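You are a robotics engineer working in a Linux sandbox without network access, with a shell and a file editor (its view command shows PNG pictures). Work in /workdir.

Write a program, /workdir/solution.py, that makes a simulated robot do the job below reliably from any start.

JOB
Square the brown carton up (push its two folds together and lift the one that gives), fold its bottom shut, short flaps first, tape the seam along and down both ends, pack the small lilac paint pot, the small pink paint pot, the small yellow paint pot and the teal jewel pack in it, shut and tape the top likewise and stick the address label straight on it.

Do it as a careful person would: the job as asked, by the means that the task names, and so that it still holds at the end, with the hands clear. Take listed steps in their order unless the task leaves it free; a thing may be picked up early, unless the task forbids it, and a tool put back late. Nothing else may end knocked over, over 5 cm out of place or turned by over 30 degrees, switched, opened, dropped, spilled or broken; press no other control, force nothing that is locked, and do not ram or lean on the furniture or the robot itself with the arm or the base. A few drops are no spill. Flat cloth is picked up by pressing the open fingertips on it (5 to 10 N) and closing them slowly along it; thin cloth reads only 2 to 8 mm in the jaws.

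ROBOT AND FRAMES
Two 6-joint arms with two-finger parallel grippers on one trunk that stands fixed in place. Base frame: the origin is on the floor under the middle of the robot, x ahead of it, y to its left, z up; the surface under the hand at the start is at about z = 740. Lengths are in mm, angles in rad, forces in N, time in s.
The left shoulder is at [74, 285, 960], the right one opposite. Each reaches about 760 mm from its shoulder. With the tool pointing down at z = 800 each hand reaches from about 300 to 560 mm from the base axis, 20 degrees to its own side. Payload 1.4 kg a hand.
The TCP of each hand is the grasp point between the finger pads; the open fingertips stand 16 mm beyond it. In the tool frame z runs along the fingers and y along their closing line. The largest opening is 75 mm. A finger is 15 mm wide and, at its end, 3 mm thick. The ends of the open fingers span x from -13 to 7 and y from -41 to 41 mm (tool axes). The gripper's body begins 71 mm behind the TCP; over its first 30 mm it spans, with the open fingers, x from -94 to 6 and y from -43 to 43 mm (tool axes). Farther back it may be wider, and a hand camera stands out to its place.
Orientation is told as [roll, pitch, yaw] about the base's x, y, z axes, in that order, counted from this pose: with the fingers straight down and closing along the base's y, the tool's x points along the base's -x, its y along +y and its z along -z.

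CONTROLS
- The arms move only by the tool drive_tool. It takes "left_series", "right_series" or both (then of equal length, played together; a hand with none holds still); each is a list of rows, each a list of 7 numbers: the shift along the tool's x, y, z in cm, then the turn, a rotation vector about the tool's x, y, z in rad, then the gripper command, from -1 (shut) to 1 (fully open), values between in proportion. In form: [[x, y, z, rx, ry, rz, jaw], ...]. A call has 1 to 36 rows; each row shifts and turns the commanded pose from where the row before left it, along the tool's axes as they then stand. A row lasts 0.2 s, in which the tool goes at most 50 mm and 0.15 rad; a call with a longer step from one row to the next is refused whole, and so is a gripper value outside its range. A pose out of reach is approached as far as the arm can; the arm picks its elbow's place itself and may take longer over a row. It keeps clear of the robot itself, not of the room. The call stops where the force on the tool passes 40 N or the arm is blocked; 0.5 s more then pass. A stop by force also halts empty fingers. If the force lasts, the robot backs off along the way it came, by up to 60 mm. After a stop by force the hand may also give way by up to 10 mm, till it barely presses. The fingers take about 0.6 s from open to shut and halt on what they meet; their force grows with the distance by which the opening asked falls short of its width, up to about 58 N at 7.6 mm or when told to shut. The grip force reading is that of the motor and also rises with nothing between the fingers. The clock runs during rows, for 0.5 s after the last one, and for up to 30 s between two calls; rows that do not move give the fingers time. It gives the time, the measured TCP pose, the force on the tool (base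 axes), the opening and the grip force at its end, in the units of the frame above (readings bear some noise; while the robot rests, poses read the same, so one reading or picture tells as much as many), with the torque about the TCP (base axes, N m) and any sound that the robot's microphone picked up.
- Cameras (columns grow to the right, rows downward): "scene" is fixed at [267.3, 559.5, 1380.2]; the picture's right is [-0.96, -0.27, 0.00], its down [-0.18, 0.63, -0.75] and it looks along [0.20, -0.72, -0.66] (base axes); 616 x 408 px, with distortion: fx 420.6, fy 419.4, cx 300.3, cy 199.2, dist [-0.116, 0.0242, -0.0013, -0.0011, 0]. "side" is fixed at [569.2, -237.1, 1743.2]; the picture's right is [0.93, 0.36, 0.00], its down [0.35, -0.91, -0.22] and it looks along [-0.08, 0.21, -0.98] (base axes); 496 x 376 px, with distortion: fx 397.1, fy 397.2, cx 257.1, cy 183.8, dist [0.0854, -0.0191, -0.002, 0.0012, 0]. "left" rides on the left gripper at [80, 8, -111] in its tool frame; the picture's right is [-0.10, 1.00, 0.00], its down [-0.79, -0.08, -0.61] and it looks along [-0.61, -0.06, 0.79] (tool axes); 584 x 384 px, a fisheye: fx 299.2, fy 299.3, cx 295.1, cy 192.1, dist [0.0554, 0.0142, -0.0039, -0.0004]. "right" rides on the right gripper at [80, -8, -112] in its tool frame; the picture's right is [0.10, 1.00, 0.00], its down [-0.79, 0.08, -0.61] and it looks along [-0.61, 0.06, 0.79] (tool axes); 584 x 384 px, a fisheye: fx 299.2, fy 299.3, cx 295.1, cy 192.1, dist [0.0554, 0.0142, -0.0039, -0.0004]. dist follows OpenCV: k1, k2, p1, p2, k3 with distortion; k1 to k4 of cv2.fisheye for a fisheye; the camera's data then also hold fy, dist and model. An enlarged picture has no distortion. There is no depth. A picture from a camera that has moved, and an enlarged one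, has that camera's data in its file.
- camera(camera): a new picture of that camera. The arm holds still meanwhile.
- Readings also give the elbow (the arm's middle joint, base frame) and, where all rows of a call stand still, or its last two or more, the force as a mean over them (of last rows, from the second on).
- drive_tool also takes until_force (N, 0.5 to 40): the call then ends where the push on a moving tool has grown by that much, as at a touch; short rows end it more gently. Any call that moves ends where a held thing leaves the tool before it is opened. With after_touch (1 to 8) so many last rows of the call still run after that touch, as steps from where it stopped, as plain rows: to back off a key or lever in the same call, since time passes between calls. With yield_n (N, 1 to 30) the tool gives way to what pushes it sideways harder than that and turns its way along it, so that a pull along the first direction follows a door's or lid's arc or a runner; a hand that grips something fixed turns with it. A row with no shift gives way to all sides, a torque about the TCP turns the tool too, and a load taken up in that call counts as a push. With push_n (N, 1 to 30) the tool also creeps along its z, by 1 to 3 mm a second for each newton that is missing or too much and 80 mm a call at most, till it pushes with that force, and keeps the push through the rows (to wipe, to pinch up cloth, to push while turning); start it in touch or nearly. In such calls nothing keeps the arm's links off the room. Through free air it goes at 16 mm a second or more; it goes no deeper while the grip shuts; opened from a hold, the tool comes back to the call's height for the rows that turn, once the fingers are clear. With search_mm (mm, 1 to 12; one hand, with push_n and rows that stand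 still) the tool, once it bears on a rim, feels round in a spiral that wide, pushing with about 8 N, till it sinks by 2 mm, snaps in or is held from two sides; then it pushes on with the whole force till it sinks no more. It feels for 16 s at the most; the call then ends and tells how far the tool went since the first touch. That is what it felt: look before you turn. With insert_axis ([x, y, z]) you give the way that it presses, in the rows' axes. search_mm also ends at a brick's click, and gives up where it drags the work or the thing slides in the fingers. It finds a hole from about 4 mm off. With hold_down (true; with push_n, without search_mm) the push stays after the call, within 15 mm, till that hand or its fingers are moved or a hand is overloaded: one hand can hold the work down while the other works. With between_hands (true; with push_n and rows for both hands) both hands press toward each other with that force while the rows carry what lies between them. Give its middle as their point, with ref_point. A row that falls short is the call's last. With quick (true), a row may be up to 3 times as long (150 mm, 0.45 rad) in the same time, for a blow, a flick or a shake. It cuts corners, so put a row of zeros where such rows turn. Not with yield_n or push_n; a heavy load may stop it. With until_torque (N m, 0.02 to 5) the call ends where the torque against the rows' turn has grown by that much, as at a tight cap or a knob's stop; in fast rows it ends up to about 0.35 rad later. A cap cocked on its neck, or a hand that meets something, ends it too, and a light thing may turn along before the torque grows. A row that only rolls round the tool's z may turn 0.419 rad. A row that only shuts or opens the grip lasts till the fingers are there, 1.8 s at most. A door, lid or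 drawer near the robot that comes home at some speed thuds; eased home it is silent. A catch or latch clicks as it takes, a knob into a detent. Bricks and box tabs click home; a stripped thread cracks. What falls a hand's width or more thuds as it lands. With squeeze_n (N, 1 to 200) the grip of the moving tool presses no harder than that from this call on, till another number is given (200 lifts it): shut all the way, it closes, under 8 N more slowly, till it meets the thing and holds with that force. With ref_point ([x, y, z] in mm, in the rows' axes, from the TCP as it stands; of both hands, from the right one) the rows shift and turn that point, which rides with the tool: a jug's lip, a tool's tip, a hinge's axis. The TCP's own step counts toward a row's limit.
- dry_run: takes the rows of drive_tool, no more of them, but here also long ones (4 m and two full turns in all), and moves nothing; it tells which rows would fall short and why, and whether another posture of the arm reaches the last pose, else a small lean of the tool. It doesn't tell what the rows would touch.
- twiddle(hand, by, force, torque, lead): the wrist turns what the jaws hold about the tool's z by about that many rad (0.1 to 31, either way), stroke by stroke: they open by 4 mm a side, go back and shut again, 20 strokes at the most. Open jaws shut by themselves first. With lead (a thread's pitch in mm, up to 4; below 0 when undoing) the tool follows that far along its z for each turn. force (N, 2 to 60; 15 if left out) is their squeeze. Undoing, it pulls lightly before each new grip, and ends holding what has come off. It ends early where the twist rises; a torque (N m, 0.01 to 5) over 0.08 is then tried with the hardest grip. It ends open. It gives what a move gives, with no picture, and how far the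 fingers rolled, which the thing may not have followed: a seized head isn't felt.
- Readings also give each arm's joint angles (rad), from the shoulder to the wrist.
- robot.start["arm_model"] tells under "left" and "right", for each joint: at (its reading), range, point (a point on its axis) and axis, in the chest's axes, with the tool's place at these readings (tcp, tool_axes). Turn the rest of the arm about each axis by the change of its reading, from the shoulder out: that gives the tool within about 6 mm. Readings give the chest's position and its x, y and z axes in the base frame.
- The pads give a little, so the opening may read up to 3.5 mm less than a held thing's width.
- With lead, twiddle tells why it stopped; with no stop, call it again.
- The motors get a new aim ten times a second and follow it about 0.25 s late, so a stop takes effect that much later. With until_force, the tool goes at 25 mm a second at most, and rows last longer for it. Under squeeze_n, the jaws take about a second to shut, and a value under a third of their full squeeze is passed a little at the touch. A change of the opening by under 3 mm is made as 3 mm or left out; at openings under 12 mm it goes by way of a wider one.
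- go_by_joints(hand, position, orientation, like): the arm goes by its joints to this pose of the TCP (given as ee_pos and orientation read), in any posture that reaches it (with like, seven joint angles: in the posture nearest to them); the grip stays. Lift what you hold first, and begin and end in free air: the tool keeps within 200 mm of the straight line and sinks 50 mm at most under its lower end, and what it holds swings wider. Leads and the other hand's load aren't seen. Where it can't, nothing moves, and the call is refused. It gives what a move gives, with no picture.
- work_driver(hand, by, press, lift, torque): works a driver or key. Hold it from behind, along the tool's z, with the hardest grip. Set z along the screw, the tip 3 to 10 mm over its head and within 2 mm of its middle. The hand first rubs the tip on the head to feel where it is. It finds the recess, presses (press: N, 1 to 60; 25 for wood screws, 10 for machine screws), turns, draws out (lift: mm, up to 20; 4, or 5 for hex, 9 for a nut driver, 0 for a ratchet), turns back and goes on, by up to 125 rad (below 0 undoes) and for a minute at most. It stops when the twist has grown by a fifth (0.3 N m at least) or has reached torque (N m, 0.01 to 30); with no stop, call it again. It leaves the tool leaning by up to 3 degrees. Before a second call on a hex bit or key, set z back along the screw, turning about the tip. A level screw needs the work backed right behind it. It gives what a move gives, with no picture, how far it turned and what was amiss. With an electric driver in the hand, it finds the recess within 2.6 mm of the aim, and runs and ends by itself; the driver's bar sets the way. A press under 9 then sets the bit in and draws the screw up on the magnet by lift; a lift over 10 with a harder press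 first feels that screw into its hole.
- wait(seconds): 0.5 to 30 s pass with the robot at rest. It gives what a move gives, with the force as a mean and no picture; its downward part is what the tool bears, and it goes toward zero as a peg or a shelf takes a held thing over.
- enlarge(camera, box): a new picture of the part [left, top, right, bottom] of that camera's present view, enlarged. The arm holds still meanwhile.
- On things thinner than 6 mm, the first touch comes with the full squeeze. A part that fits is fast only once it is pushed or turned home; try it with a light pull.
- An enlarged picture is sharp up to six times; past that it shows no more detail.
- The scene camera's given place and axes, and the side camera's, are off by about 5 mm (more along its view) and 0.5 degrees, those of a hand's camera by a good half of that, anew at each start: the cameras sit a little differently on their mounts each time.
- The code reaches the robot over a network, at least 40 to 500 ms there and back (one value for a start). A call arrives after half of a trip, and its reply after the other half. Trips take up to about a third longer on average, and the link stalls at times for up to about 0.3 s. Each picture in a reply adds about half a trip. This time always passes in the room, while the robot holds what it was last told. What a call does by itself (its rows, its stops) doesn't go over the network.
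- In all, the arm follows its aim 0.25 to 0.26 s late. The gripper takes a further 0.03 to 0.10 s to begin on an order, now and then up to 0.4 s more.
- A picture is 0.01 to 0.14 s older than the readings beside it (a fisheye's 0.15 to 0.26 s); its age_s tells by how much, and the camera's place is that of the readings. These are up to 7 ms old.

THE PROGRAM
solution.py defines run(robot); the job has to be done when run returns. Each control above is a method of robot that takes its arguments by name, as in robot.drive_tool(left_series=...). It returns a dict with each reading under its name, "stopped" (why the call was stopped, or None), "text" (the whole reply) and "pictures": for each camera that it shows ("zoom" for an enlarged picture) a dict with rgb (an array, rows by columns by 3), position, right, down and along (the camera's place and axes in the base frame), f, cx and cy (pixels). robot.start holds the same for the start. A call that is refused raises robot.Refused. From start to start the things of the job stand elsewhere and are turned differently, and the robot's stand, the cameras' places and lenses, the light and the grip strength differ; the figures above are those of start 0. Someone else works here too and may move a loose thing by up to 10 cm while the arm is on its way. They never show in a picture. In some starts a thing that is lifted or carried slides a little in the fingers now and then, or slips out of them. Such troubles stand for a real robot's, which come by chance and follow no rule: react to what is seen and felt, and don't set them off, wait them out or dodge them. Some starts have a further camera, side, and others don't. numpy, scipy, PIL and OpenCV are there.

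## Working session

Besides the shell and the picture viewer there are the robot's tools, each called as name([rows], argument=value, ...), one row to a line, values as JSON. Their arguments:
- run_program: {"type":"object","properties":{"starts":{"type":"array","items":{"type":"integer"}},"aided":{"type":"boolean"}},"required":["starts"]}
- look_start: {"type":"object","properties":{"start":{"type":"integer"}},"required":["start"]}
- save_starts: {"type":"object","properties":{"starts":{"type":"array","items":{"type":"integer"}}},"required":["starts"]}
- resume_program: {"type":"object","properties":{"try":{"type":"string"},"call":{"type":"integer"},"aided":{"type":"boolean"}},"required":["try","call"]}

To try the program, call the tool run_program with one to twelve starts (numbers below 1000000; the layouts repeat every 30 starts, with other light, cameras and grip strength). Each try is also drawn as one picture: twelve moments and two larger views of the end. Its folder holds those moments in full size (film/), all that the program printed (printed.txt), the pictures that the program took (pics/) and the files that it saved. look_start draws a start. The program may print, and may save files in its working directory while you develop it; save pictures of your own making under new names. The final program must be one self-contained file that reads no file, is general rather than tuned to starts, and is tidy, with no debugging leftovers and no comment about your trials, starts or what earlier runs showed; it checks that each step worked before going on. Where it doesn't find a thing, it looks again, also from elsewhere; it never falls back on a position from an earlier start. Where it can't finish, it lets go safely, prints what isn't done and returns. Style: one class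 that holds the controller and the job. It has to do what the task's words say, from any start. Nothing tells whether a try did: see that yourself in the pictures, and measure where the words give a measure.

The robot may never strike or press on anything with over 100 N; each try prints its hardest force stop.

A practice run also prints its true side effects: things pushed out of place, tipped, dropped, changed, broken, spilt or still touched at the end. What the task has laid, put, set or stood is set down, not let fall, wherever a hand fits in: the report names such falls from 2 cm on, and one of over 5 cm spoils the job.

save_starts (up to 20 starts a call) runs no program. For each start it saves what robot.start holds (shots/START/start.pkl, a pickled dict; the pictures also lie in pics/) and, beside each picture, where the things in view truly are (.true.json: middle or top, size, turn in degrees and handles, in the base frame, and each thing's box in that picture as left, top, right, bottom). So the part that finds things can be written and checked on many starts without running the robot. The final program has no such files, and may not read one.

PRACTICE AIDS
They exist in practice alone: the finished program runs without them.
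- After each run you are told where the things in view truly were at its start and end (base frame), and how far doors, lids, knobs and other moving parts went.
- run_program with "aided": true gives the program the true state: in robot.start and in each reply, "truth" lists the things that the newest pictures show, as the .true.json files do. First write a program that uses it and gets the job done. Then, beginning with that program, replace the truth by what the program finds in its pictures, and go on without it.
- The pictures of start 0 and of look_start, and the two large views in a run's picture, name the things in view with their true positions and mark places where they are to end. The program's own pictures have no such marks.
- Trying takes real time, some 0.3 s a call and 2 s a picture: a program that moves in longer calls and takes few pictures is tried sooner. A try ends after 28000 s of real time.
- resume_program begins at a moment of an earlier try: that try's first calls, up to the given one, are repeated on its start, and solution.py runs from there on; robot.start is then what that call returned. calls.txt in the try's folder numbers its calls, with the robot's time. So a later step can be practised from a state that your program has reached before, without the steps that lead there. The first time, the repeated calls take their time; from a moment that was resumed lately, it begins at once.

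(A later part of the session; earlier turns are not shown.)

```bash
cd /workdir; cat src/b_const.py src/c_motion.py
```

```text
# ---------------------------------------------------------------- hands and things

GOODS = ('lilac pot', 'pink pot', 'yellow pot', 'jewel pack')
OPEN = 75.0
FINGERTIPS = vec([7, -38.5, 15.3], [7, 38.5, 15.3])     # as a hand camera sees the open ones
TIP_CORNERS = vec([(x, y, 16) for x in (-4, 7) for y in (-2.5, 2.5)])
CHEST = block(np.zeros(3), np.eye(3), (-200, -440, 780), (168, 440, 865))
SHOULDER = {h: block(BASE[h], np.eye(3), (-52, -52, -100), (52, 52, 70)) for h in HANDS}
PARK = {h: Way(vec(215, 385 * SIDE[h], 1020), aim(0, 12)) for h in HANDS}
SURVEY = {
    'left': [[.43, .52, 1.35, .71, 2.29, -.28], [.65, -.37, 2.29, .6, 2.1, -1.39],
             [.18, .41, 2.66, -1.34, 1.64, -1.84], [-.17, -.12, 1.73, 1.08, 1.18, .99],
             [.74, -.3, 2.6, .19, 2.13, 1.3], [-.15, .57, 2.24, -.96, .66, 1.5],
             [-.41, -.43, 2.53, .67, .66, -.94], [-.28, .81, 1.29, .96, .31, -.84]],
    'right': [[-.17, .23, 2.06, .7, .53, .36], [.07, .01, 2.75, -.88, .53, 1.69],
              [.59, -.4, 2.08, .74, 1.48, 1.54], [0, 1, .95, 1.09, .37, .18],
              [-.43, -.14, 2.86, -.68, .49, -1.89], [.83, -.01, 2.78, -.66, 2.13, -1.55],
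              [-.12, -.2, 1.81, 1.11, 1.12, -1.8], [.4, .47, 1.1, .95, 1.68, -.52]]}
# Spread of the errors: shift and turn of a fixed camera or an arm's base; for an arm also its
# joint offsets and the shift and turn of its camera.
HAND_SPREAD = vec([6] * 3 + [.008, .008, .002] + [.015] * 3 + [.04] * 3 + [3] * 3 + [.005] * 3)
FIXED_SPREAD = vec([7] * 3 + [.009] * 3)


WORK = vec(400, 20)                                     # where both arms work best
PACKING = vec(380, -40)                                 # where the right hand gets upright into the carton
STILL = np.zeros(3)
NOTHING = np.zeros((0, 4))
SLACK = 8                                               # by which the blank slides up to the left fingertip
LABEL_ASIDE = -30                                       # from the seam to the label's middle
AMPLE = 14                                              # mm of room that are enough for any move


def tip_at(point, R, force=STILL, jaw=0):
    return Way(vec(point) - 16 * R[:, 2], R, jaw, vec(force))


def touch(point, R, toward, force=STILL, jaw=0):
    """The way whose fingertip bears on a face at the point, coming at it along toward."""
    weight = np.exp(TIP_CORNERS @ (toward @ R) / 1.5)
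    return Way(vec(point) - R @ (weight @ TIP_CORNERS / weight.sum()), R, jaw, vec(force))


def shifted(way, shift, **changes):
    return way._replace(p=way.p + shift, **changes)


def carried(place, ways):
    """Ways given in a thing's frame, in the base frame."""
    G = turn('z', place.yaw)
    return [way._replace(p=place.at + G @ way.p, R=G @ way.R, force=G @ way.force) for way in ways]


def towed(way, start, end, drag=0):
    """Ways that take a hand along with a thing from one place to another, in the frame of the first."""
    shift, swing = (end.at - start.at) @ turn('z', start.yaw), end.yaw - start.yaw
    ways = [carried(Place(shift * share, swing * share), [way])[0] for share in np.linspace(0, 1, 5)]
    return [w._replace(force=w.force + drag * unit(ways[-1].p - way.p + 1e-6)) for w in ways]


def hinged(inward, angle):
    """For a flap folded inward by an angle: the direction from its hinge to its edge, and that of folding on."""
    sin, cos = math.sin(deg(angle)), math.cos(deg(angle))
    return inward * sin + UP * cos, inward * cos - UP * sin


def beside(R, out):
    """Whether a shut hand with its fingertip on a wall keeps clear of that wall."""
    spheres = gripper(0)
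    points = (spheres[:, :3] - 16 * UP) @ R.T
    return (points @ out - spheres[:, 3] + 7 > .12 * norm(points)).all()


class Trouble(Exception):
    """A step cannot be done."""


class HeldUp(Trouble):
    """An arm does not get to where it should go."""


class Packer:
    """The controller and the job."""

    def __init__(self, robot):
        self.robot = robot
        self.reply = robot.start
        self.fixed = [name for name in robot.start['pictures'] if name not in HANDS]
        self.error = {name: np.zeros(18 if name in HANDS else 6) for name in (*HANDS, *self.fixed)}
        self.mount, self.clear, self.command, self.goal, self.bias = {}, {}, {}, {}, {}
        self.load = dict.fromkeys(HANDS)
        self.contact = dict.fromkeys(HANDS, 10 * UP)
        self.cargo = dict.fromkeys(HANDS)
        self.places, self.things, self.packed, self.heard = {}, {}, [], ''
        self.gun_grip, self.gun_home, self.gun_rest = GUN_GRIP, None, None
        self.table = self.held = self.hold = self.label_skew = None
        self.station, self.seam, self.stop, self.steer = None, None, None, 0
        self.closed, self.effort, self.slips = {'bottom': 0, 'top': 0}, 1.1, 0
        self.upset = False
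        for hand in HANDS:
            p, R = self.reading(hand)
            view = make_view(hand, robot.start['pictures'][hand])
            self.mount[hand] = (view.at - p) @ R, R.T @ view.R
            self.goal[hand] = Way(jaw=OPEN)
            self.adopt(hand)

    # ------------------------------------------------------------ motion

    def call(self, control, **arguments):
        reply = getattr(self.robot, control)(**arguments)
        if 'left_ee_pos' in reply:
            self.reply = reply
            self.heard += ''.join(line for line in reply['text'].splitlines() if line.startswith('heard'))
        return reply

    def reading(self, hand):
        angles = Rotation.from_euler('xyz', self.reply[hand + '_orientation'])
        return vec(self.reply[hand + '_ee_pos']), angles.as_matrix() @ FINGERS_DOWN

    def width(self, hand):
        return self.reply[hand + '_width']

    def joints(self, hand):
        """The joints as read, and the torques that they bear."""
        q = inverse(hand, *self.reading(hand))[0]
        beyond = inverse(hand, *self.command[hand])[0] - q
        return q, own_weight(chain(hand, q)) + GAIN * (beyond - np.clip(beyond, -FRICTION, FRICTION) * .7)

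    @staticmethod
    def deviation(error, torque):
        """True joint angles less those read."""
        return error[6:12] - FLEX * torque - PLAY * np.tanh(torque / GAIN / .01)

    def true_pose(self, hand, joints, error):
        p, R = chain(hand, joints[0] + self.deviation(error, joints[1]))[:2]
        return BASE[hand] + error[:3] + rot(error[3:6]) @ (p - BASE[hand]), rot(error[3:6]) @ R

    def pose(self, hand):
        return self.true_pose(hand, self.joints(hand), self.error[hand])

    def solve(self, hand, pose):
        """The true joint angles for a pose, and their margin."""
        shift, tilt = self.error[hand][:3], rot(self.error[hand][3:6])
        return inverse(hand, BASE[hand] + (pose[0] - BASE[hand] - shift) @ tilt, tilt.T @ pose[1])

    def adopt(self, hand, known=True):
        """Take the place where a hand stands as its goal; unless it is known to be so, command it first."""
        self.command[hand] = self.reading(hand)
        if not known:
            with contextlib.suppress(self.robot.Refused):
                self.call('go_by_joints', hand=hand, position=self.reply[hand + '_ee_pos'],
                          orientation=self.reply[hand + '_orientation'])
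        self.bias[hand] = np.zeros(6)
        self.goal[hand] = Way(*self.pose(hand), self.goal[hand].jaw, np.zeros(3))

    def order(self, hand, q, bias, force):
        """The pose to command so that the arm truly stands at q while it exerts the force."""
        c = chain(hand, q)
        torque = joint_torque(c, c.p + c.R @ self.contact[hand], force)
        if self.load[hand]:
            weight, centre = self.load[hand]
            torque = torque + joint_torque(c, c.p + c.R @ centre, weight * UP)
        q = q + bias + torque / GAIN - self.deviation(self.error[hand], own_weight(c) + torque)
        return chain(hand, np.clip(q, Q_MIN + .004, Q_MAX - .004))[:2]

    @staticmethod
    def between(hand, a, b, count, by_joints=False):
        """So many even steps from pose a to pose b."""
        shares = np.arange(1, count + 1) / count
        if by_joints:
            qa, qb = inverse(hand, *a[:2])[0], inverse(hand, *b[:2])[0]
            return [chain(hand, qa + (qb - qa) * s)[:2] for s in shares[:-1]] + [tuple(b[:2])]
        w = rot_vector(a[1].T @ b[1])
        return [(a[0] + (b[0] - a[0]) * s, a[1] @ rot(w * s)) for s in shares]

    @staticmethod
    def stride(a, b, step, swing):
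        return max(norm(b[0] - a[0]) / step, norm(rot_vector(a[1].T @ b[1])) / swing)

    def move(self, left=None, right=None, step=25, swing=.1, by_joints=False, hold=0, **options):
        """Lead the hands together through their waypoints; returns why they stopped, if they did."""
        routes = {h: w if isinstance(w, list) else [w] for h, w in zip(HANDS, (left, right)) if w is not None}
        paths = {h: [self.goal[h]] for h in routes}
        for i in range(max(map(len, routes.values()))):
            ends = {h: Way(*(old if new is None else new
                             for new, old in zip(Way(*route[min(i, len(route) - 1)]), paths[h][-1])))
                    for h, route in routes.items()}
            count = max(1, *(math.ceil(norm(ends[h].force - paths[h][-1].force) / 3) for h in routes))
            while True:
                legs = {h: self.between(h, paths[h][-1], ends[h], count, by_joints) for h in routes}
                excess = max(self.stride(a, b, step, swing)
                             for h in routes for a, b in zip([paths[h][-1]] + legs[h], legs[h]))
                if excess <= 1.001:
                    break
                count = max(count + 1, int(count * excess))
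            for h in routes:
                forces = np.linspace(paths[h][-1].force, ends[h].force, count + 1)[1:]
                paths[h] += [Way(*pose, ends[h].jaw, force) for pose, force in zip(legs[h], forces)]
        plans = {}
        for h, path in paths.items():
            path += [path[-1]] * hold
            solved = [self.solve(h, way) for way in path]
            if min(margin for _, margin in solved[1:]) < min(solved[0][1], 0) - .06:
                raise Trouble(f'a pose is out of the {h} arm\'s reach')
            bias, plans[h] = self.bias[h], []
            for (before, _), (q, _), way in zip(solved, solved[1:], path[1:]):
                bias = np.clip(bias + 4 * (q - before), np.minimum(bias, -FRICTION), np.maximum(bias, FRICTION))
                plans[h].append((self.order(h, q, bias, way.force), way, bias))
        return self.play(plans, **options)

    def play(self, plans, **options):
        """Send planned commands as rows, in as many calls as they take."""
        rows, states = {h: [] for h in plans}, {h: [] for h in plans}
        now = dict(self.command)
        for steps in zip(*plans.values()):
            count = 1 + int(max(self.stride(now[h], step[0], 49, .147) for h, step in zip(plans, steps)))
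            for h, (command, way, bias) in zip(plans, steps):
                for pose in self.between(h, now[h], command, count):
                    p, R = now[h]
                    rows[h].append(np.r_[(pose[0] - p) @ R / 10, rot_vector(R.T @ pose[1]),
                                         np.clip(2 * way.jaw / OPEN - 1, -1, 1)].tolist())
                    states[h].append((pose, way, bias))
                    now[h] = pose
        for first in range(0, len(rows[h]), 36):
            reply = self.call('drive_tool', **{h + '_series': rows[h][first:first + 36] for h in plans}, **options)
            for h in plans:
                self.command[h], self.goal[h], self.bias[h] = states[h][first:first + 36][-1]
            known = 'commanded pose is now' in reply['text']
            if reply['stopped'] or known or 'out of reach' in reply['text']:
                for h in HANDS if known else plans:
                    self.adopt(h, known and h in plans)
                return reply['stopped'] or 'ended early'
        return None

    def settle(self, *hands, tolerance=1.5, tries=2):
        """Work off what friction leaves between free hands and their goals."""
        for _ in range(tries):
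            plans = {}
            for h in hands:
                way, pose = self.goal[h], self.pose(h)
                if self.stride(pose, way, tolerance, .012) > 1:
                    q, bias = self.solve(h, way)[0], self.bias[h]
                    lack = q - self.solve(h, pose)[0]
                    bias = bias + np.clip(3 * lack, np.minimum(-FRICTION - bias, lack), np.maximum(FRICTION - bias, lack))
                    bias = np.clip(bias, -4 * FRICTION, 4 * FRICTION)
                    plans[h] = [(self.order(h, q, bias, way.force), way, bias)] * 2
            if not plans:
                return
            self.play(plans)

    def anchored(self, hand, legs):
        """Some legs, moved to where a hand has come to rest, so that it no longer strains toward its goal."""
        (p, R), goal = self.pose(hand), self.goal[hand]
        self.goal[hand], self.bias[hand] = goal._replace(p=p, R=R), np.zeros(6)
        return [[shifted(way, p - goal.p, R=R @ goal.R.T @ way.R) for way in leg] for leg in legs]

    def swing_to(self, left=None, right=None, hold=0):
        return self.move(left, right, step=45, swing=.14, by_joints=True, hold=hold)

    def spheres(self, hand, q, way=Way(), true=True):
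        """Spheres that cover an arm in a posture: as it truly stands, or as its controller takes it to."""
        jaw, error = self.goal[hand].jaw if way.jaw is None else way.jaw, self.error[hand]
        if not true:
            return body(chain(hand, q - error[6:12]), jaw)
        spheres = body(chain(hand, q), jaw, self.cargo[hand] if way.cargo is None else way.cargo)
        spheres[:, :3] = BASE[hand] + error[:3] + (spheres[:, :3] - BASE[hand]) @ rot(error[3:6]).T
        return spheres

    def gaps(self, hand, q, way, ignore=()):
        """Room (mm) that a posture leaves to the table, the chest, its own upper arm, the other arm and each thing."""
        def to_robot(spheres, true):
            tool, arm = np.split(spheres, [-len(ARM)])
            theirs = None if other in ignore else self.spheres(other, self.solve(other, self.goal[other])[0], true=true)
            return vec(clearance(spheres, CHEST).min() + 3 + 5 * true, min(clearance(tool, SHOULDER[hand]).min() + 8, apart(tool, arm[:6])),
                       math.inf if theirs is None else apart(spheres, theirs) - (8 if true else 20))

        other, own = HANDS[hand == 'left'], self.spheres(hand, q, way)
        robot = to_robot(own, True)
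        if robot.min() < 45:
            robot = np.minimum(robot, to_robot(self.spheres(hand, q, way, False), False))
        heights = own[:, 2] - own[:, 3] - TABLE
        if 'table' in ignore:
            heights[:2 * len(FINGER)] += 28
            heights[2 * len(FINGER) + len(PALM):-len(ARM)] += 28
        return np.r_[heights.min(), robot, room(own, [b for name, blocks in self.things.items() if name not in ignore for b in blocks])]

    def ease(self, hand, ways, ignore=(), floor=-math.inf):
        """The least room that some poses leave, with 0.01 rad to a joint's limit counted as 1 mm.

        It is not worked out in full once it falls to the floor.
        """
        least, postures = math.inf, []
        for way in ways:
            q, margin = self.solve(hand, way)
            least = min(least, 100 * margin - 100 * (margin < 0))
            postures.append(q)
            if least <= floor:
                return least
        for q, way in zip(postures, ways):
            least = min(least, self.gaps(hand, q, way, ignore).min())
            if least <= floor:
                break
        return least

    def route(self, hand, way, shyness=.1):
        """Waypoints that lead a hand to a pose round everything known; it draws away from what its ends are close to."""
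        now = self.goal[hand]
        wide = Way(jaw=max(now.jaw, way.jaw or 0))
        start, end = self.solve(hand, now)[0], self.solve(hand, way)[0]
        ends = [(q, self.gaps(hand, q, wide) - 3) for q in (start, end)]

        def span(a, b):
            return abs((b - a) * vec(400, 400, 400, 240, 200, 160)).max()

        def fits(q):
            need = np.min([gaps + shyness * max(span(q, at) - 25, 0) for at, gaps in ends], 0)
            outreach = (chain(hand, q).origins[4] - BASE[hand]) @ heading(-SIDE[hand] * math.degrees(q[0]))
            bent = q[2] >= min(.7, start[2], end[2])
            return outreach > 70 and bent and (self.gaps(hand, q, wide) >= np.minimum(need, 22)).all()

        def free(a, b):
            return all(fits(a + (b - a) * share) for share in (np.arange(2 + span(a, b) // 12) * .618 + .5) % 1)

        def pose_of(q):
            return Way(*self.true_pose(hand, (q, np.zeros(6)), np.r_[self.error[hand][:6], np.zeros(6)]), way.jaw)

        if free(start, end):
            return [way]
        rng = np.random.default_rng(0)
        seen = [start], [end]
        lifted = [self.solve(hand, shifted(pose, lift * UP))[0] for lift in (70, 140, 220, 300) for pose in (now, way)]
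        for k in range(400 if shyness else 1500):
            q = (start, end, (start + end) / 2)[k % 3] + rng.normal(size=6) * min(.15 + k / 300, .9) + vec(0, -.2, 0, 0, 0, 0)
            q = np.clip(lifted[k] if k < len(lifted) else q, Q_MIN + .1, Q_MAX - .1)
            if not fits(q) or norm(self.solve(hand, pose_of(q))[0] - q) > .1:
                continue
            for side in (0, 1):
                if free(seen[side][0], q):
                    for mate in sorted(seen[1 - side], key=lambda m: norm(m - q) + norm(m - seen[1 - side][0]))[:4]:
                        if free(q, mate):
                            vias = (mate, q) if side else (q, mate)
                            return [pose_of(via) for via in vias if via is not start and via is not end] + [way]
                    seen[side].append(q)
        if shyness:
            return self.route(hand, way, 0)
        raise Trouble(f'the {hand} arm finds no way round the things on the table')

    def travel(self, hold=0, **ways):
        """Take one hand after the other to its pose, first the one whose pose is freer of the other arm.

        A hand that runs into something goes back the way it came.
        """
        leeway = {hand: self.gaps(hand, self.solve(hand, way)[0], way)[3] for hand, way in ways.items()}
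        order = sorted(ways, key=leeway.get, reverse=True)
        if leeway[order[0]] < 12 and len(order) > 1:
            self.stand_by(order[1])
        for hand in order:
            for shyness in (.1, .3, .5):
                start, route = self.goal[hand], self.route(hand, ways[hand], shyness)
                if not self.swing_to(**{hand: route}, hold=hold):
                    break
            else:
                raise HeldUp(f'the {hand} arm is held up on its way')
            if self.stride(self.pose(hand), self.goal[hand], 38, .2) > 1:
                self.adopt(hand, False)
                self.swing_to(**{hand: route[-2::-1] + [start]})
                raise HeldUp(f'the {hand} hand has run into something')

    def stand_by(self, hand):
        if self.stride(self.goal[hand], PARK[hand], 20, .2) > 1:
            self.travel(**{hand: PARK[hand]._replace(jaw=OPEN if self.cargo[hand] is None else 0)})

    def grip(self, hand, jaw, **options):
        return self.move(**{hand: Way(jaw=jaw)}, hold=4, **options)

    def begin(self):
        """Make the commanded poses known, then clear the table's view."""
        for h in HANDS:
            self.adopt(h, False)
        self.swing_to(**PARK)
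```

```bash
cd /workdir; cat src/k_pack.py src/m_job.py src/z_run.py
```

```text
    # ------------------------------------------------------------ turning over and packing

    @staticmethod
    def flipping(hand, R):
        """Pinched near its near end, the carton swings down, is set on its far edge and rolls on onto its taped bottom."""
        out = vec(0, SIDE[hand], 0)

        def pinch(x, z, spin=0, gap=0, force=5.5):
            return touch(vec(x, 0, z) + out * (78.5 + gap), turn('y', spin) @ R, -out, -force * out)

        arc = [(-15 + 220 * s, TABLE + 220 * c, 10) for c, s, _ in map(heading, (10, 20, 30, 38))]
        return ([pinch(-85, 838, 0, 35, 0)], [pinch(-85, 826, 0, 12, 0)], [pinch(-85, 826)],
                [pinch(-70, 880, -5), pinch(-40, 935, -15), pinch(-15, 972, -25), pinch(-15, 972, 10)],
                [pinch(*point) for point in (*arc, (125, 880, 10), (125, 838, 10))], [pinch(125, 838, 10, 0, 0), pinch(125, 845, 10, 40, 0)])

    def turning(self):
        return {h: (self.flipping, [(R,) for R in self.pinches(vec(0, SIDE[h], 0), bearing(vec(*WORK, 0) - BASE[h]) - 25)])
                for h in HANDS}

    def flip(self):
        for _ in range(3):
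            self.set_up(25, range(-24, 25, 6), [self.turning()], sweep=50)
            plan, place = self.approach('carton', self.turning()), self.places['carton']
            self.follow(plan, 1, step=12)
            self.settle(*HANDS)
            self.follow(plan, 2, step=4, hold=2)
            self.follow(plan, 3, step=7, swing=.05, hold=3)
            if norm(self.pose('left')[0] - self.pose('right')[0]) < norm(self.goal['left'].p - self.goal['right'].p) - 18:
                self.move(**{h: shifted(self.goal[h], 40 * SIDE[h] * heading(place.yaw + 90), force=STILL) for h in HANDS})
                self.inspect('carton')
                continue
            self.follow(plan, 4, step=6, swing=.05, hold=3)
            self.follow(plan, 5, step=10)
            self.note('carton', Place(place.at + 38 * heading(place.yaw), place.yaw, (RIM['top'], 90, 0, 0, 0, 0)))
            now = self.inspect('carton')
            if (now.at - place.at) @ heading(place.yaw) < 125:
                return
            self.note('carton', now._replace(shape=place.shape))
        raise Trouble('the carton does not turn over')

    @staticmethod
    def lowering(hand, slot, hold, sideways, tilt):
        """The hand goes into the carton nearly upright, and leans there so that what it holds comes down at a slot."""
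        (foot, cargo), R = hold, lean(0, sideways, tilt)
        way = Way(vec(*slot, FLOOR + 3 - ((cargo[:, :3] - foot) @ R[2]).min()) - R @ foot, R, 0, STILL, cargo)
        down = [way._replace(p=vec(x, way.p[1] * share, way.p[2] + height), R=lean(0, sideways, upright))
                for x, share, height, upright in ((5, .3, 968 - way.p[2], 20), (6, .7, 88, 6), (9, .9, 58, 6), (way.p[0] - 1, 1, 36, tilt - 3))]
        return down[:1], down[1:], [way], [w._replace(jaw=56, cargo=NOTHING) for w in down[::-1]]

    def packing(self, slot, hold):
        """The task of setting one of the goods in the carton, in the styles that keep best off its walls."""
        sides = [block(STILL, turn('z', angle), (half, -200, TABLE), (half + 99, 200, RIM['top'] + FLAP))
                 for angle, half in ((0, 110), (180, 110), (90, 75), (-90, 75))]

        def room_left(style):
            way, spheres = self.lowering('right', *style)[2][0], gripper(56)
            return room(np.c_[way.p + spheres[:, :3] @ way.R.T, spheres[:, 3]], sides).min()

        styles = [(slot, hold, math.copysign(sideways, slot[1]), tilt) for sideways in (17, 20) for tilt in range(9, 25, 3)]
        return {'right': (self.lowering, sorted(styles, key=room_left, reverse=True)[:2])}

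    def lower_into(self, name, slot):
        """Take what the right hand holds down to a slot; returns the plan, or None if the thing is lost on the way."""
        for more in (0, 3, 6):
            task = self.packing(slot + more * np.sign(slot) * (1, .5), self.hold)
            plan = self.approach('carton', task)
            if not self.holds(name):
                return None
            self.follow(plan, 1, step=12)
            self.settle('right')
            self.follow(plan, 2, step=6)
            self.settle('right', tries=1)
            off = self.pose('right')[0] - plan['right'][2][0].p
            if off[2] < 6 + more and norm(off[:2]) < 7 + more:
                return plan
            self.move(right=plan['right'][1][::-1] + plan['right'][0], step=14)
        raise Trouble(f'the {name} does not get down to the carton\'s floor')

    def put_in(self, name, side):
        slot = vec(31 if name == 'jewel pack' else 25, 35 * side)
        for _ in range(4):
            if self.access(name, 24) < 5:
                self.relocate(name, NOTHING, [])
            self.take(name)
            over = carried(self.places['carton'], self.lowering('right', *self.packing(slot, self.hold)['right'][1][0])[0])[0]
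            plan = self.convey(name, over) and self.lower_into(name, slot)
            if plan:
                self.let_go()
                self.follow(plan, 3, step=14, hold=4)
                carton = self.places['carton']
                place, views = Place(carton.at + turn('z', carton.yaw) @ vec(*slot, FLOOR - TABLE), carton.yaw), self.pictures_of(self.middle('carton'))
                inside = fit(views, KINDS[name].model, place, (8, 10), 16).match > .35
                astray = None if inside else self.search(views, name, norm(MAP - carton.at) > 140)
                if astray is None:
                    return self.packed.append(name)
                self.note(name, astray)
        raise Trouble(f'the {name} does not get into the carton')

    def pack(self):
        """The hand reaches only the carton's far half, so the carton is turned round between two pairs of goods."""
        def handiness(name):
            task = {'right': (self.grasping, self.grasps(name, self.places[name])[:12])}
            return min(self.rehearse(name, self.places[name], [task], floor=0)[0], 10) - norm(self.places[name].at - BASE['right']) / 100

        hold = hold_of(GOODS[0], Place(STILL, 0), self.grasping('right', GOODS[0], 0, 6)[2][0])
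        for yaw, side in ((35, 1), (35, -1), (52, 1), (52, -1))[len(self.packed):]:
            self.set_up(yaw, (-10, 0, 10), [self.packing(vec(25, 35 * side), hold)], PACKING, overhang=35)
            self.put_in(max((name for name in GOODS if name not in self.packed), key=handiness), side)
            if len(self.packed) == 2:
                place = self.places['carton']
                self.note('carton', place._replace(yaw=place.yaw + 180, shape=(*place.shape[:2], *np.roll(place.shape[2:], 2))))

    # ------------------------------------------------------------ the whole job

    def prepare(self):
        """Calibrate the arms and cameras, and find everything."""
        if self.table is None or not self.places:
            self.begin()
            shots = self.survey()
            self.swing_to(**PARK)
            self.calibrate(shots)
            self.map_table(shots)
        for name in ('blank', 'tape gun', 'label', *GOODS):
            if name not in self.places:
                self.seek(name)
        self.gun_home = self.places['tape gun']

    def withdraw(self):
        """Stop pressing, set down what the hands hold, and take them clear."""
        self.move(**dict.fromkeys(HANDS, Way(force=STILL)), hold=2)
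        if self.cargo['left'] is not None:
            self.stand_by('right')
            self.lay_gun(self.gun_rest or self.gun_home)
        if self.held:
            self.set_down()
        for h in HANDS:
            self.stand_by(h)

    def work(self):
        """Do the steps in turn; after a setback, withdraw and take the step up again where it stands."""
        steps = {'find the things': self.prepare,
                 'square the carton up': self.erect,
                 'shut and tape the bottom': lambda: self.close('bottom', self.turning(), 50),
                 'turn the carton over': self.flip,
                 'pack the goods': self.pack,
                 'shut and tape the top': lambda: self.close('top', self.labelling()),
                 'stick the label on': self.stick_label,
                 'put the tape gun back': self.return_gun}
        undone = []
        for what, step in steps.items():
            if undone and (step != self.return_gun or self.gun_rest is None) or not self.persist(what, step):
                undone.append(what)
        self.cargo['right'] = self.cargo['right'] if self.held else None
        self.persist('take the hands clear', self.withdraw)
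        print('Not done: ' + ', '.join(undone) if undone else 'The parcel is packed, taped and labelled.')

    def persist(self, what, step, tries=3):
        for _ in range(tries):
            try:
                if self.upset:
                    self.withdraw()
                self.upset = False
                step()
                return True
            except Exception as trouble:
                print(f'Trying to {what}: {trouble}')
                self.upset = True
        return False


def run(robot):
    Packer(robot).work()
```

```bash
cd /workdir; cat src/f_plan.py src/g_goods.py
```

```text
    # ------------------------------------------------------------ planning
    # A recipe gives, for a hand and a style, some legs: lists of ways in the frame of the thing worked on.
    # A task holds a recipe and the styles to choose from for each hand that takes part.

    def styled(self, hand, place, recipe, styles, ignore, floor=-math.inf):
        """The legs of the first style that leaves a hand ample room, or else of the best, and that room."""
        best = None
        for style in styles:
            legs = [carried(place, leg) for leg in recipe(hand, *style)]
            value = self.ease(hand, sum(legs, []), ignore, floor)
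            if value > floor:
                best, floor = legs, value
            if floor >= AMPLE:
                break
        return best, floor

    def rehearse(self, name, place, tasks, ignore=(), floor=-math.inf):
        """The least room that some tasks leave with the thing at that place, and the spheres that the arms pass."""
        least, passed = math.inf, [NOTHING]
        for task in tasks:
            for h, (recipe, styles) in task.items():
                legs, value = self.styled(h, place, recipe, styles, (name, 'table', *HANDS, *ignore), floor)
                if legs is None:
                    return floor, None
                least = min(least, value)
                passed += [self.spheres(h, self.solve(h, way)[0], way) for way in sum(legs, [])]
        return least, np.vstack(passed)

    @staticmethod
    def on_the_way(name, start, end, sweep, count=5):
        """The blocks of a thing at some places between two; at the last it also sweeps so far ahead."""
        change = np.r_[(end.at - start.at)[:2], end.yaw - start.yaw, np.zeros(len(start.shape))]
        way = [blocks_of(name, nudged(start, change * share)) for share in np.linspace(0, 1, count + int(abs(change[2]) / 25))]
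        return way[:-1] + [way[-1] + blocks_of(name, end._replace(at=end.at + sweep * heading(end.yaw))) * (sweep > 0)]

    def in_the_way(self, passed, blocks):
        """Those of the goods that stand in the way of some spheres and blocks, the nearest first."""
        names = [name for name in GOODS if name in self.things and
                 min(room(passed, self.things[name]).min(), room(shell(self.things[name]), blocks).min(initial=99)) < 10]
        return sorted(names, key=lambda name: norm(self.middle(name) - BASE['right']))

    def footing(self, place, feet):
        """How far the points on which a thing has to rest lie inside the table's edges."""
        return self.inset(place.at + feet @ turn('z', place.yaw).T).min()

    def passage(self, name, end, fixtures, feet):
        """The room that a thing has on its way to a place, and its first stop: that place, or one clear of an obstacle."""
        def room_between(a, b):
            first, *rest = (room(np.c_[at + own[:, :3] @ turn('z', yaw).T, own[:, 3]], fixtures)
                            for at, yaw in zip(np.linspace(a.at, b.at, 14), np.linspace(a.yaw, b.yaw, 14)))
            return AMPLE + 2 * (np.min(rest, 0) - np.minimum(first, 14)).min()

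        now = self.places[name]
        own = shell(blocks_of(name, now._replace(at=STILL, yaw=0)), 8)
        best = room_between(now, end), end
        for shift, yaw in itertools.product(np.vstack([(0, 0), ring(45, count=8), ring(85, count=8)]), (end.yaw, now.yaw)):
            stop = now._replace(at=now.at + vec(*shift, 0), yaw=yaw)
            if best[0] < AMPLE - 6 and self.footing(stop, feet) > -10 and room_between(now, stop) > AMPLE - 2:
                best = max(best, (min(AMPLE, room_between(stop, end)) - 4, stop), key=lambda way: way[0])
        return best

    def choose_station(self, name, ideal, swings, tasks, feet, sweep, bonus, reach=150):
        """A place near the ideal one at which a thing stands firm and the tasks can be done, and the first stop on the way."""
        now = self.places[name]
        fixtures = [CHEST] + [b for other, blocks in self.things.items() if other not in (name, *GOODS) for b in blocks]
        steps = np.arange(-reach, reach + 1, 25)
        wishes = [(math.hypot(x, y, 3 * swing), now._replace(at=ideal.at + vec(x, y, 0), yaw=ideal.yaw + swing))
                  for x, y, swing in itertools.product(steps, steps, swings) if math.hypot(x, y) <= reach]
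        if min(swings) - 8 < now.yaw - ideal.yaw < max(swings) + 8:
            wishes.append((math.hypot(norm(now.at - ideal.at), 3 * (now.yaw - ideal.yaw)) - bonus, now))
        best, least = None, 600
        for cost, place in sorted(wishes, key=lambda wish: wish[0]):
            floor = AMPLE - (least - cost) / 15
            value = min(AMPLE, self.footing(place, feet))
            if value > floor:
                way = self.on_the_way(name, now, place, sweep)
                value = min(value, room(shell(way[-1]), fixtures).min() + 5)
            if value > floor:
                left, passed = self.rehearse(name, place, tasks, GOODS, floor)
                value = min(value, left)
            if value > floor:
                left, stop = self.passage(name, place, fixtures, feet)
                cost += 15 * (AMPLE - min(value, left)) + 50 * len(self.in_the_way(passed, sum(way, [])))
                if cost < least:
                    best, least = (place, stop), cost
        if best is None:
            raise Trouble(f'there is no room on the table to work on the {name}')
        return best

    def approach(self, name, task, ignore=()):
        """Take the hands to the start of a task and look again from there; returns each hand's legs."""
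        for _ in range(4):
            place, plan = self.places[name], {}
            for h, (recipe, choice) in task.items():
                plan[h], value = self.styled(h, place, recipe, choice, (name, 'table', *HANDS, *ignore))
                if value < -15:
                    raise Trouble(f'the {h} hand cannot get at the {name}')
            for h in HANDS:
                if h not in task and self.cargo[h] is None:
                    self.stand_by(h)
            try:
                self.travel(hold=4, **{h: legs[0][0] for h, legs in plan.items()})
            except HeldUp:
                self.locate(name, [h for h in HANDS if self.cargo[h] is None])
                continue
            now = self.track(self.pictures_of(self.middle(name)), name)
            if now is None:
                now = self.inspect(name, [h for h in HANDS if self.cargo[h] is None])
                if norm(now.at - place.at) < 8 and abs(now.yaw - place.yaw) < 4:
                    self.travel(**{h: legs[0][0] for h, legs in plan.items()})
            self.note(name, now)
            if norm(now.at - place.at) < 8 and abs(now.yaw - place.yaw) < 4:
                return self.moved_along(plan, place, now)
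        raise Trouble(f'the {name} does not stay put')

    @staticmethod
    def moved_along(plan, old, new):
        change = Place(new.at - turn('z', new.yaw - old.yaw) @ old.at, new.yaw - old.yaw)
        return {h: [carried(change, leg) for leg in legs] for h, legs in plan.items()}

    def follow(self, plan, leg, hands=HANDS, **options):
        """Play one leg of a plan."""
        return self.move(**{h: legs[leg] for h, legs in plan.items() if h in hands}, **options)

    # ------------------------------------------------------------ the goods

    @staticmethod
    def grasping(hand, name, azimuth, tilt, sideways=0):
        R = lean(azimuth, sideways, tilt)
        way = Way(UP * 773, R, 64, STILL)
        if name == 'jewel pack':
            skew = wrap(azimuth, 180)
            way = Way(UP * (758 + abs(sideways) / 2) - 9 * heading(azimuth - skew), R, min(66 + abs(skew) / 2, OPEN), STILL)
        above = shifted(way, UP * 55 - R[:, 2] * 15)
        return [above], [shifted(way, UP * 30)], [way], [shifted(way, UP * 22, jaw=0)]

    def grasps(self, name, place):
        """The styles in which to take a thing, the most upright first."""
        ahead = bearing(place.at - BASE['right']) - place.yaw
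        if name == 'jewel pack':
            square = ahead - wrap(ahead, 180)
            styles = itertools.product([square + d for d in (0, 15, -15, 30, -30)] + [square + 180], range(-24, 61, 8), (0, 12, -12))
            cost = lambda azimuth, tilt, sideways: max(tilt, -2 * tilt) + 1.5 * abs(wrap(azimuth, 180)) + 1.5 * abs(sideways)
        else:
            styles = itertools.product([ahead + d for d in range(-75, 76, 15)], range(-18, 65, 6), (0, 15, -15))
            cost = lambda azimuth, tilt, sideways: max(tilt, -2 * tilt) + .15 * abs(azimuth - ahead) + 5 * abs(sideways)
        return [(name, *style) for style in sorted(styles, key=lambda style: cost(*style))]

    @staticmethod
    def dragging(hand, top, shift, R):
        """A fingertip presses on a thing's top, behind its middle, and draws it along."""
        way = touch(top * UP - 9 * unit(shift), R, -UP)
        drawn = [shifted(way, shift * share, force=2 * unit(shift) - 3 * UP) for share in (.05, .5, 1)]
        return ([shifted(way, 45 * UP + shift / 3)], [shifted(way, 12 * UP)], [way._replace(force=-3 * UP)], drawn,
                [shifted(way, shift), shifted(way, shift + 15 * UP), shifted(way, 1.3 * shift + 45 * UP)])

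    def draw_in(self, name):
        """Drag one of the goods that the right hand cannot grasp to where it does better."""
        place, top = self.places[name], 2 * self.middle(name)[2] - TABLE
        others = [b for other, parts in self.things.items() if other != name for b in parts]
        best, most, before = None, -8, self.access(name)
        for shift in np.c_[np.vstack([ring(70, count=14), ring(45, count=9)]), np.zeros(23)]:
            end = place._replace(at=place.at + turn('z', place.yaw) @ shift)
            gap = min(room(shell(sum(self.on_the_way(name, place, end, 0)[1:], [])), others).min() + 5, self.inset(end.at) - 30)
            after = self.access(name, place=end) if gap > 0 else before
            if after < before + 6:
                continue
            for h in HANDS:
                ahead, lack = bearing(place.at - BASE[h]) - place.yaw, min(AMPLE - min(after, AMPLE), 20) / 4
                task = {h: (self.dragging, [(top, shift, aim(ahead + d, tilt, roll))
                                            for tilt in (40, 57, 66, 75) for roll in (0, 60, -60, 90, -90) for d in (0, 15, -15)])}
                value = min(AMPLE, gap, self.rehearse(name, place, [task], floor=most + lack)[0]) - lack
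                if value > most + .1:
                    best, most = task, value
        if best is None:
            raise Trouble(f'the {name} is out of reach')
        plan = self.approach(name, best)
        self.follow(plan, 1, step=12)
        self.settle(*plan)
        self.follow(plan, 2, step=4, hold=2)
        self.follow(plan, 3, step=5, hold=2)
        self.follow(plan, 4, step=10)

    def take(self, name, depth=0):
        """Pick up one of the goods."""
        for _ in range(6):
            self.stand_by('left')
            self.watch('right', self.middle(name), 230)
            place = self.locate(name, ['right'])
            if self.access(name) < -4:
                self.draw_in(name)
                continue
            task = {'right': (self.grasping, self.grasps(name, place))}
            if depth < 2:
                self.clear_for(name, task, depth + 1)
            plan = self.approach(name, task)
            self.follow(plan, 1, step=15)
            self.settle('right')
            self.follow(plan, 2, step=8)
            self.settle('right', tries=1)
            self.relieve('right')
            self.grip('right', 0, squeeze_n=14)
            place, (p, R) = self.places[name], self.pose('right')
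            if 36 < self.width('right') < 52:
                if name == 'jewel pack':
                    place = place._replace(yaw=place.yaw + wrap(bearing(R[:, 1]) - 90 - place.yaw, 180))
                place = place._replace(at=place.at - R[:, 1] * (1, 1, 0) * ((self.middle(name) - p) @ R[:, 1]))
                self.hold = hold_of(name, place, (p, R))
                self.held, self.cargo['right'] = (name, R.T @ turn('z', place.yaw)), self.hold[1]
                self.things.pop(name)
                self.follow(plan, 3, step=8, hold=2)
                if self.holds(name):
                    return
            else:
                self.grip('right', plan['right'][0][0].jaw)
                self.follow(plan, 0, step=15)
        raise Trouble(f'the {name} does not come up')

    def relieve(self, hand):
        """Let a hand that has met the table early stop pressing on it, so that its fingers can move."""
        short = self.pose(hand)[0][2] - self.goal[hand].p[2]
        if short > 3:
            self.move(**{hand: shifted(self.goal[hand], (short + 1) * UP)}, hold=1)

    def holds(self, name):
        """Whether the right hand still has it; if not, it is taken to lie under the hand."""
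        if self.width('right') > 30:
            return True
        self.held = self.cargo['right'] = None
        self.move(right=shifted(self.goal['right'], UP * 50, jaw=OPEN))
        self.note(name, self.places[name]._replace(at=self.goal['right'].p * (1, 1, 0)))
        return False

    def let_go(self):
        self.grip('right', 56)
        self.held = self.cargo['right'] = None

    def free_spots(self, name, passed, blocks, toward):
        """Places for one of the goods, out of the way of some spheres and blocks, each after its cost."""
        spots = MAP[::5, ::5].reshape(-1, 3)
        reach = norm((spots - BASE['right'])[:, :2])
        spots = spots[(self.inset(spots) > 42) & (reach > 200) & (reach < 620)]
        probes = np.c_[spots + UP * 760, np.full(len(spots), 42 if name == 'jewel pack' else 24)]
        others = [CHEST] + [b for other, parts in self.things.items() if other != name for b in parts]
        gap = np.min([clearance(probes, b) for b in others + blocks], 0)
        low = passed[passed[:, 2] - passed[:, 3] < 800]
        if len(low):
            gap = np.minimum(gap, (spatial.distance.cdist(probes[:, :2], low[:, :2]) - low[:, 3]).min(1) - probes[:, 3])
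        reach = norm((spots - BASE['right'])[:, :2])
        cost = (4 * np.maximum(55 - gap, 0) + 2 * np.maximum(reach - 440, 0) + 2 * np.maximum(290 - reach, 0)
                + 3 * np.maximum(270 - norm(spots - vec(*WORK, 0)), 0) + .2 * norm(spots - toward))
        return [(cost[k], spots[k]) for k in np.argsort(cost) if gap[k] > 15][:60]

    def setting(self, name, passed, blocks):
        """The legs by which the right hand sets what it holds down at the best free spot."""
        old, R, best, least = self.places[name].at, self.pose('right')[1], None, math.inf
        for (cost, spot), swing in itertools.product(self.free_spots(name, passed, blocks, old) + [(900, old)], (0, 30, -30, 60, -60)):
            G = turn('z', bearing(spot - BASE['right']) - bearing(old - BASE['right']) + swing) @ R
            way = Way(spot + UP * TABLE - G @ self.hold[0], G, 0, STILL, NOTHING)
            ways = shifted(way, UP * 55), shifted(way, UP * 14), shifted(way, UP * 1.5), shifted(way, UP * 50, jaw=56)
            floor = AMPLE - (least - cost) / 20
            with self.reserving(blocks):
                value = min(AMPLE, self.ease('right', [ways[0], ways[1]._replace(jaw=56), ways[3]], ('table', *HANDS), floor))
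            if value > floor:
                best, least = [[way] for way in ways], cost + 20 * (AMPLE - value)
        return best

    def set_down(self, passed=NOTHING, blocks=()):
        """Set what the right hand holds down at a free spot; False if it is lost on the way."""
        name, axes = self.held
        plan = {'right': self.setting(name, passed, list(blocks))}
        if not self.convey(name, plan['right'][0][0]):
            return False
        self.follow(plan, 1, step=12)
        self.settle('right', tries=1)
        self.follow(plan, 2, step=5)
        p, R = self.pose('right')
        self.let_go()
        self.note(name, Place((p + R @ self.hold[0]) * (1, 1, 0), bearing(R @ axes[:, 0])))
        self.follow(plan, 3, step=15)
        return True

    def relocate(self, name, passed, blocks, depth=0):
        """Set one of the goods down elsewhere, within easy reach."""
        for _ in range(3):
            self.take(name, depth)
            if self.set_down(passed, blocks):
                return
        raise Trouble(f'the {name} keeps slipping')

    def convey(self, name, way):
        """Carry what the right hand holds to a pose; False if it is lost on the way."""
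        inward = unit((BASE['right'] - self.goal['right'].p) * (1, 1, 0))
        lifts = [shifted(self.goal['right'], UP * 35 + inward * back) for back in (0, 15, 30, -15)]
        self.move(right=max(lifts, key=lambda lift: min(5, self.ease('right', [lift], ['table']))), step=12)
        for via in self.route('right', way):
            for _ in range(3):
                if not self.holds(name):
                    return False
                if not self.move(right=via, step=30, by_joints=True):
                    break
        return self.holds(name)

    @contextlib.contextmanager
    def reserving(self, blocks):
        self.things['reserved'] = blocks
        try:
            yield
        finally:
            del self.things['reserved']

    def access(self, name, tilt=90, place=None):
        """The room that there is to take one of the goods with the hand tilted by no more than so much."""
        place = place or self.places[name]
        styles = [style for style in self.grasps(name, place) if style[2] <= tilt]
        return self.rehearse(name, place, [{'right': (self.grasping, styles)}], (*GOODS, 'blank'))[0]

    def gather(self):
        """While the blank lies flat, move those of the goods that would be hard to get at beside the standing carton."""
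        places = self.usual(PACKING + (0, 1.6 * self.table.yaw), 50 - self.table.yaw / 2), self.usual(WORK + (25, 0), 25)
        blocks = [block(place.at, turn('z', place.yaw), (-120, -85, TABLE), (120, 85, 920)) for place in places]
        for name in sorted(GOODS, key=lambda name: norm(self.middle(name) - BASE['right'])):
            with self.reserving(blocks):
                later = self.access(name)
            if later < min(self.access(name) - 3, 9) or name in self.in_the_way(NOTHING, blocks):
                self.relocate(name, NOTHING, blocks)

    def make_room(self, passed, blocks, depth=0, spare=None):
        for name in self.in_the_way(passed, blocks):
            if name != spare:
                self.relocate(name, passed, blocks, depth)

    def clear_for(self, name, task, depth=0):
        if self.rehearse(name, self.places[name], [task])[0] < 3:
            self.make_room(self.rehearse(name, self.places[name], [task], GOODS)[1], [], depth, spare=name)

    def position(self, name, mover, ideal, swings, tasks, feet, sweep=0):
        """Clear a place at which some tasks can be done, and have the mover bring a thing there."""
        for bonus in (70, 100, 130, 160, 200, 250, 300, 300):
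            station, stop = self.choose_station(name, ideal, swings, tasks, feet, sweep, bonus)
            way = self.on_the_way(name, self.places[name], stop, 0, 9) + self.on_the_way(name, stop, station, sweep, 9)
            self.make_room(self.rehearse(name, station, tasks, GOODS)[1], sum(way, []))
            if station is self.places[name]:
                return
            mover(stop)
```

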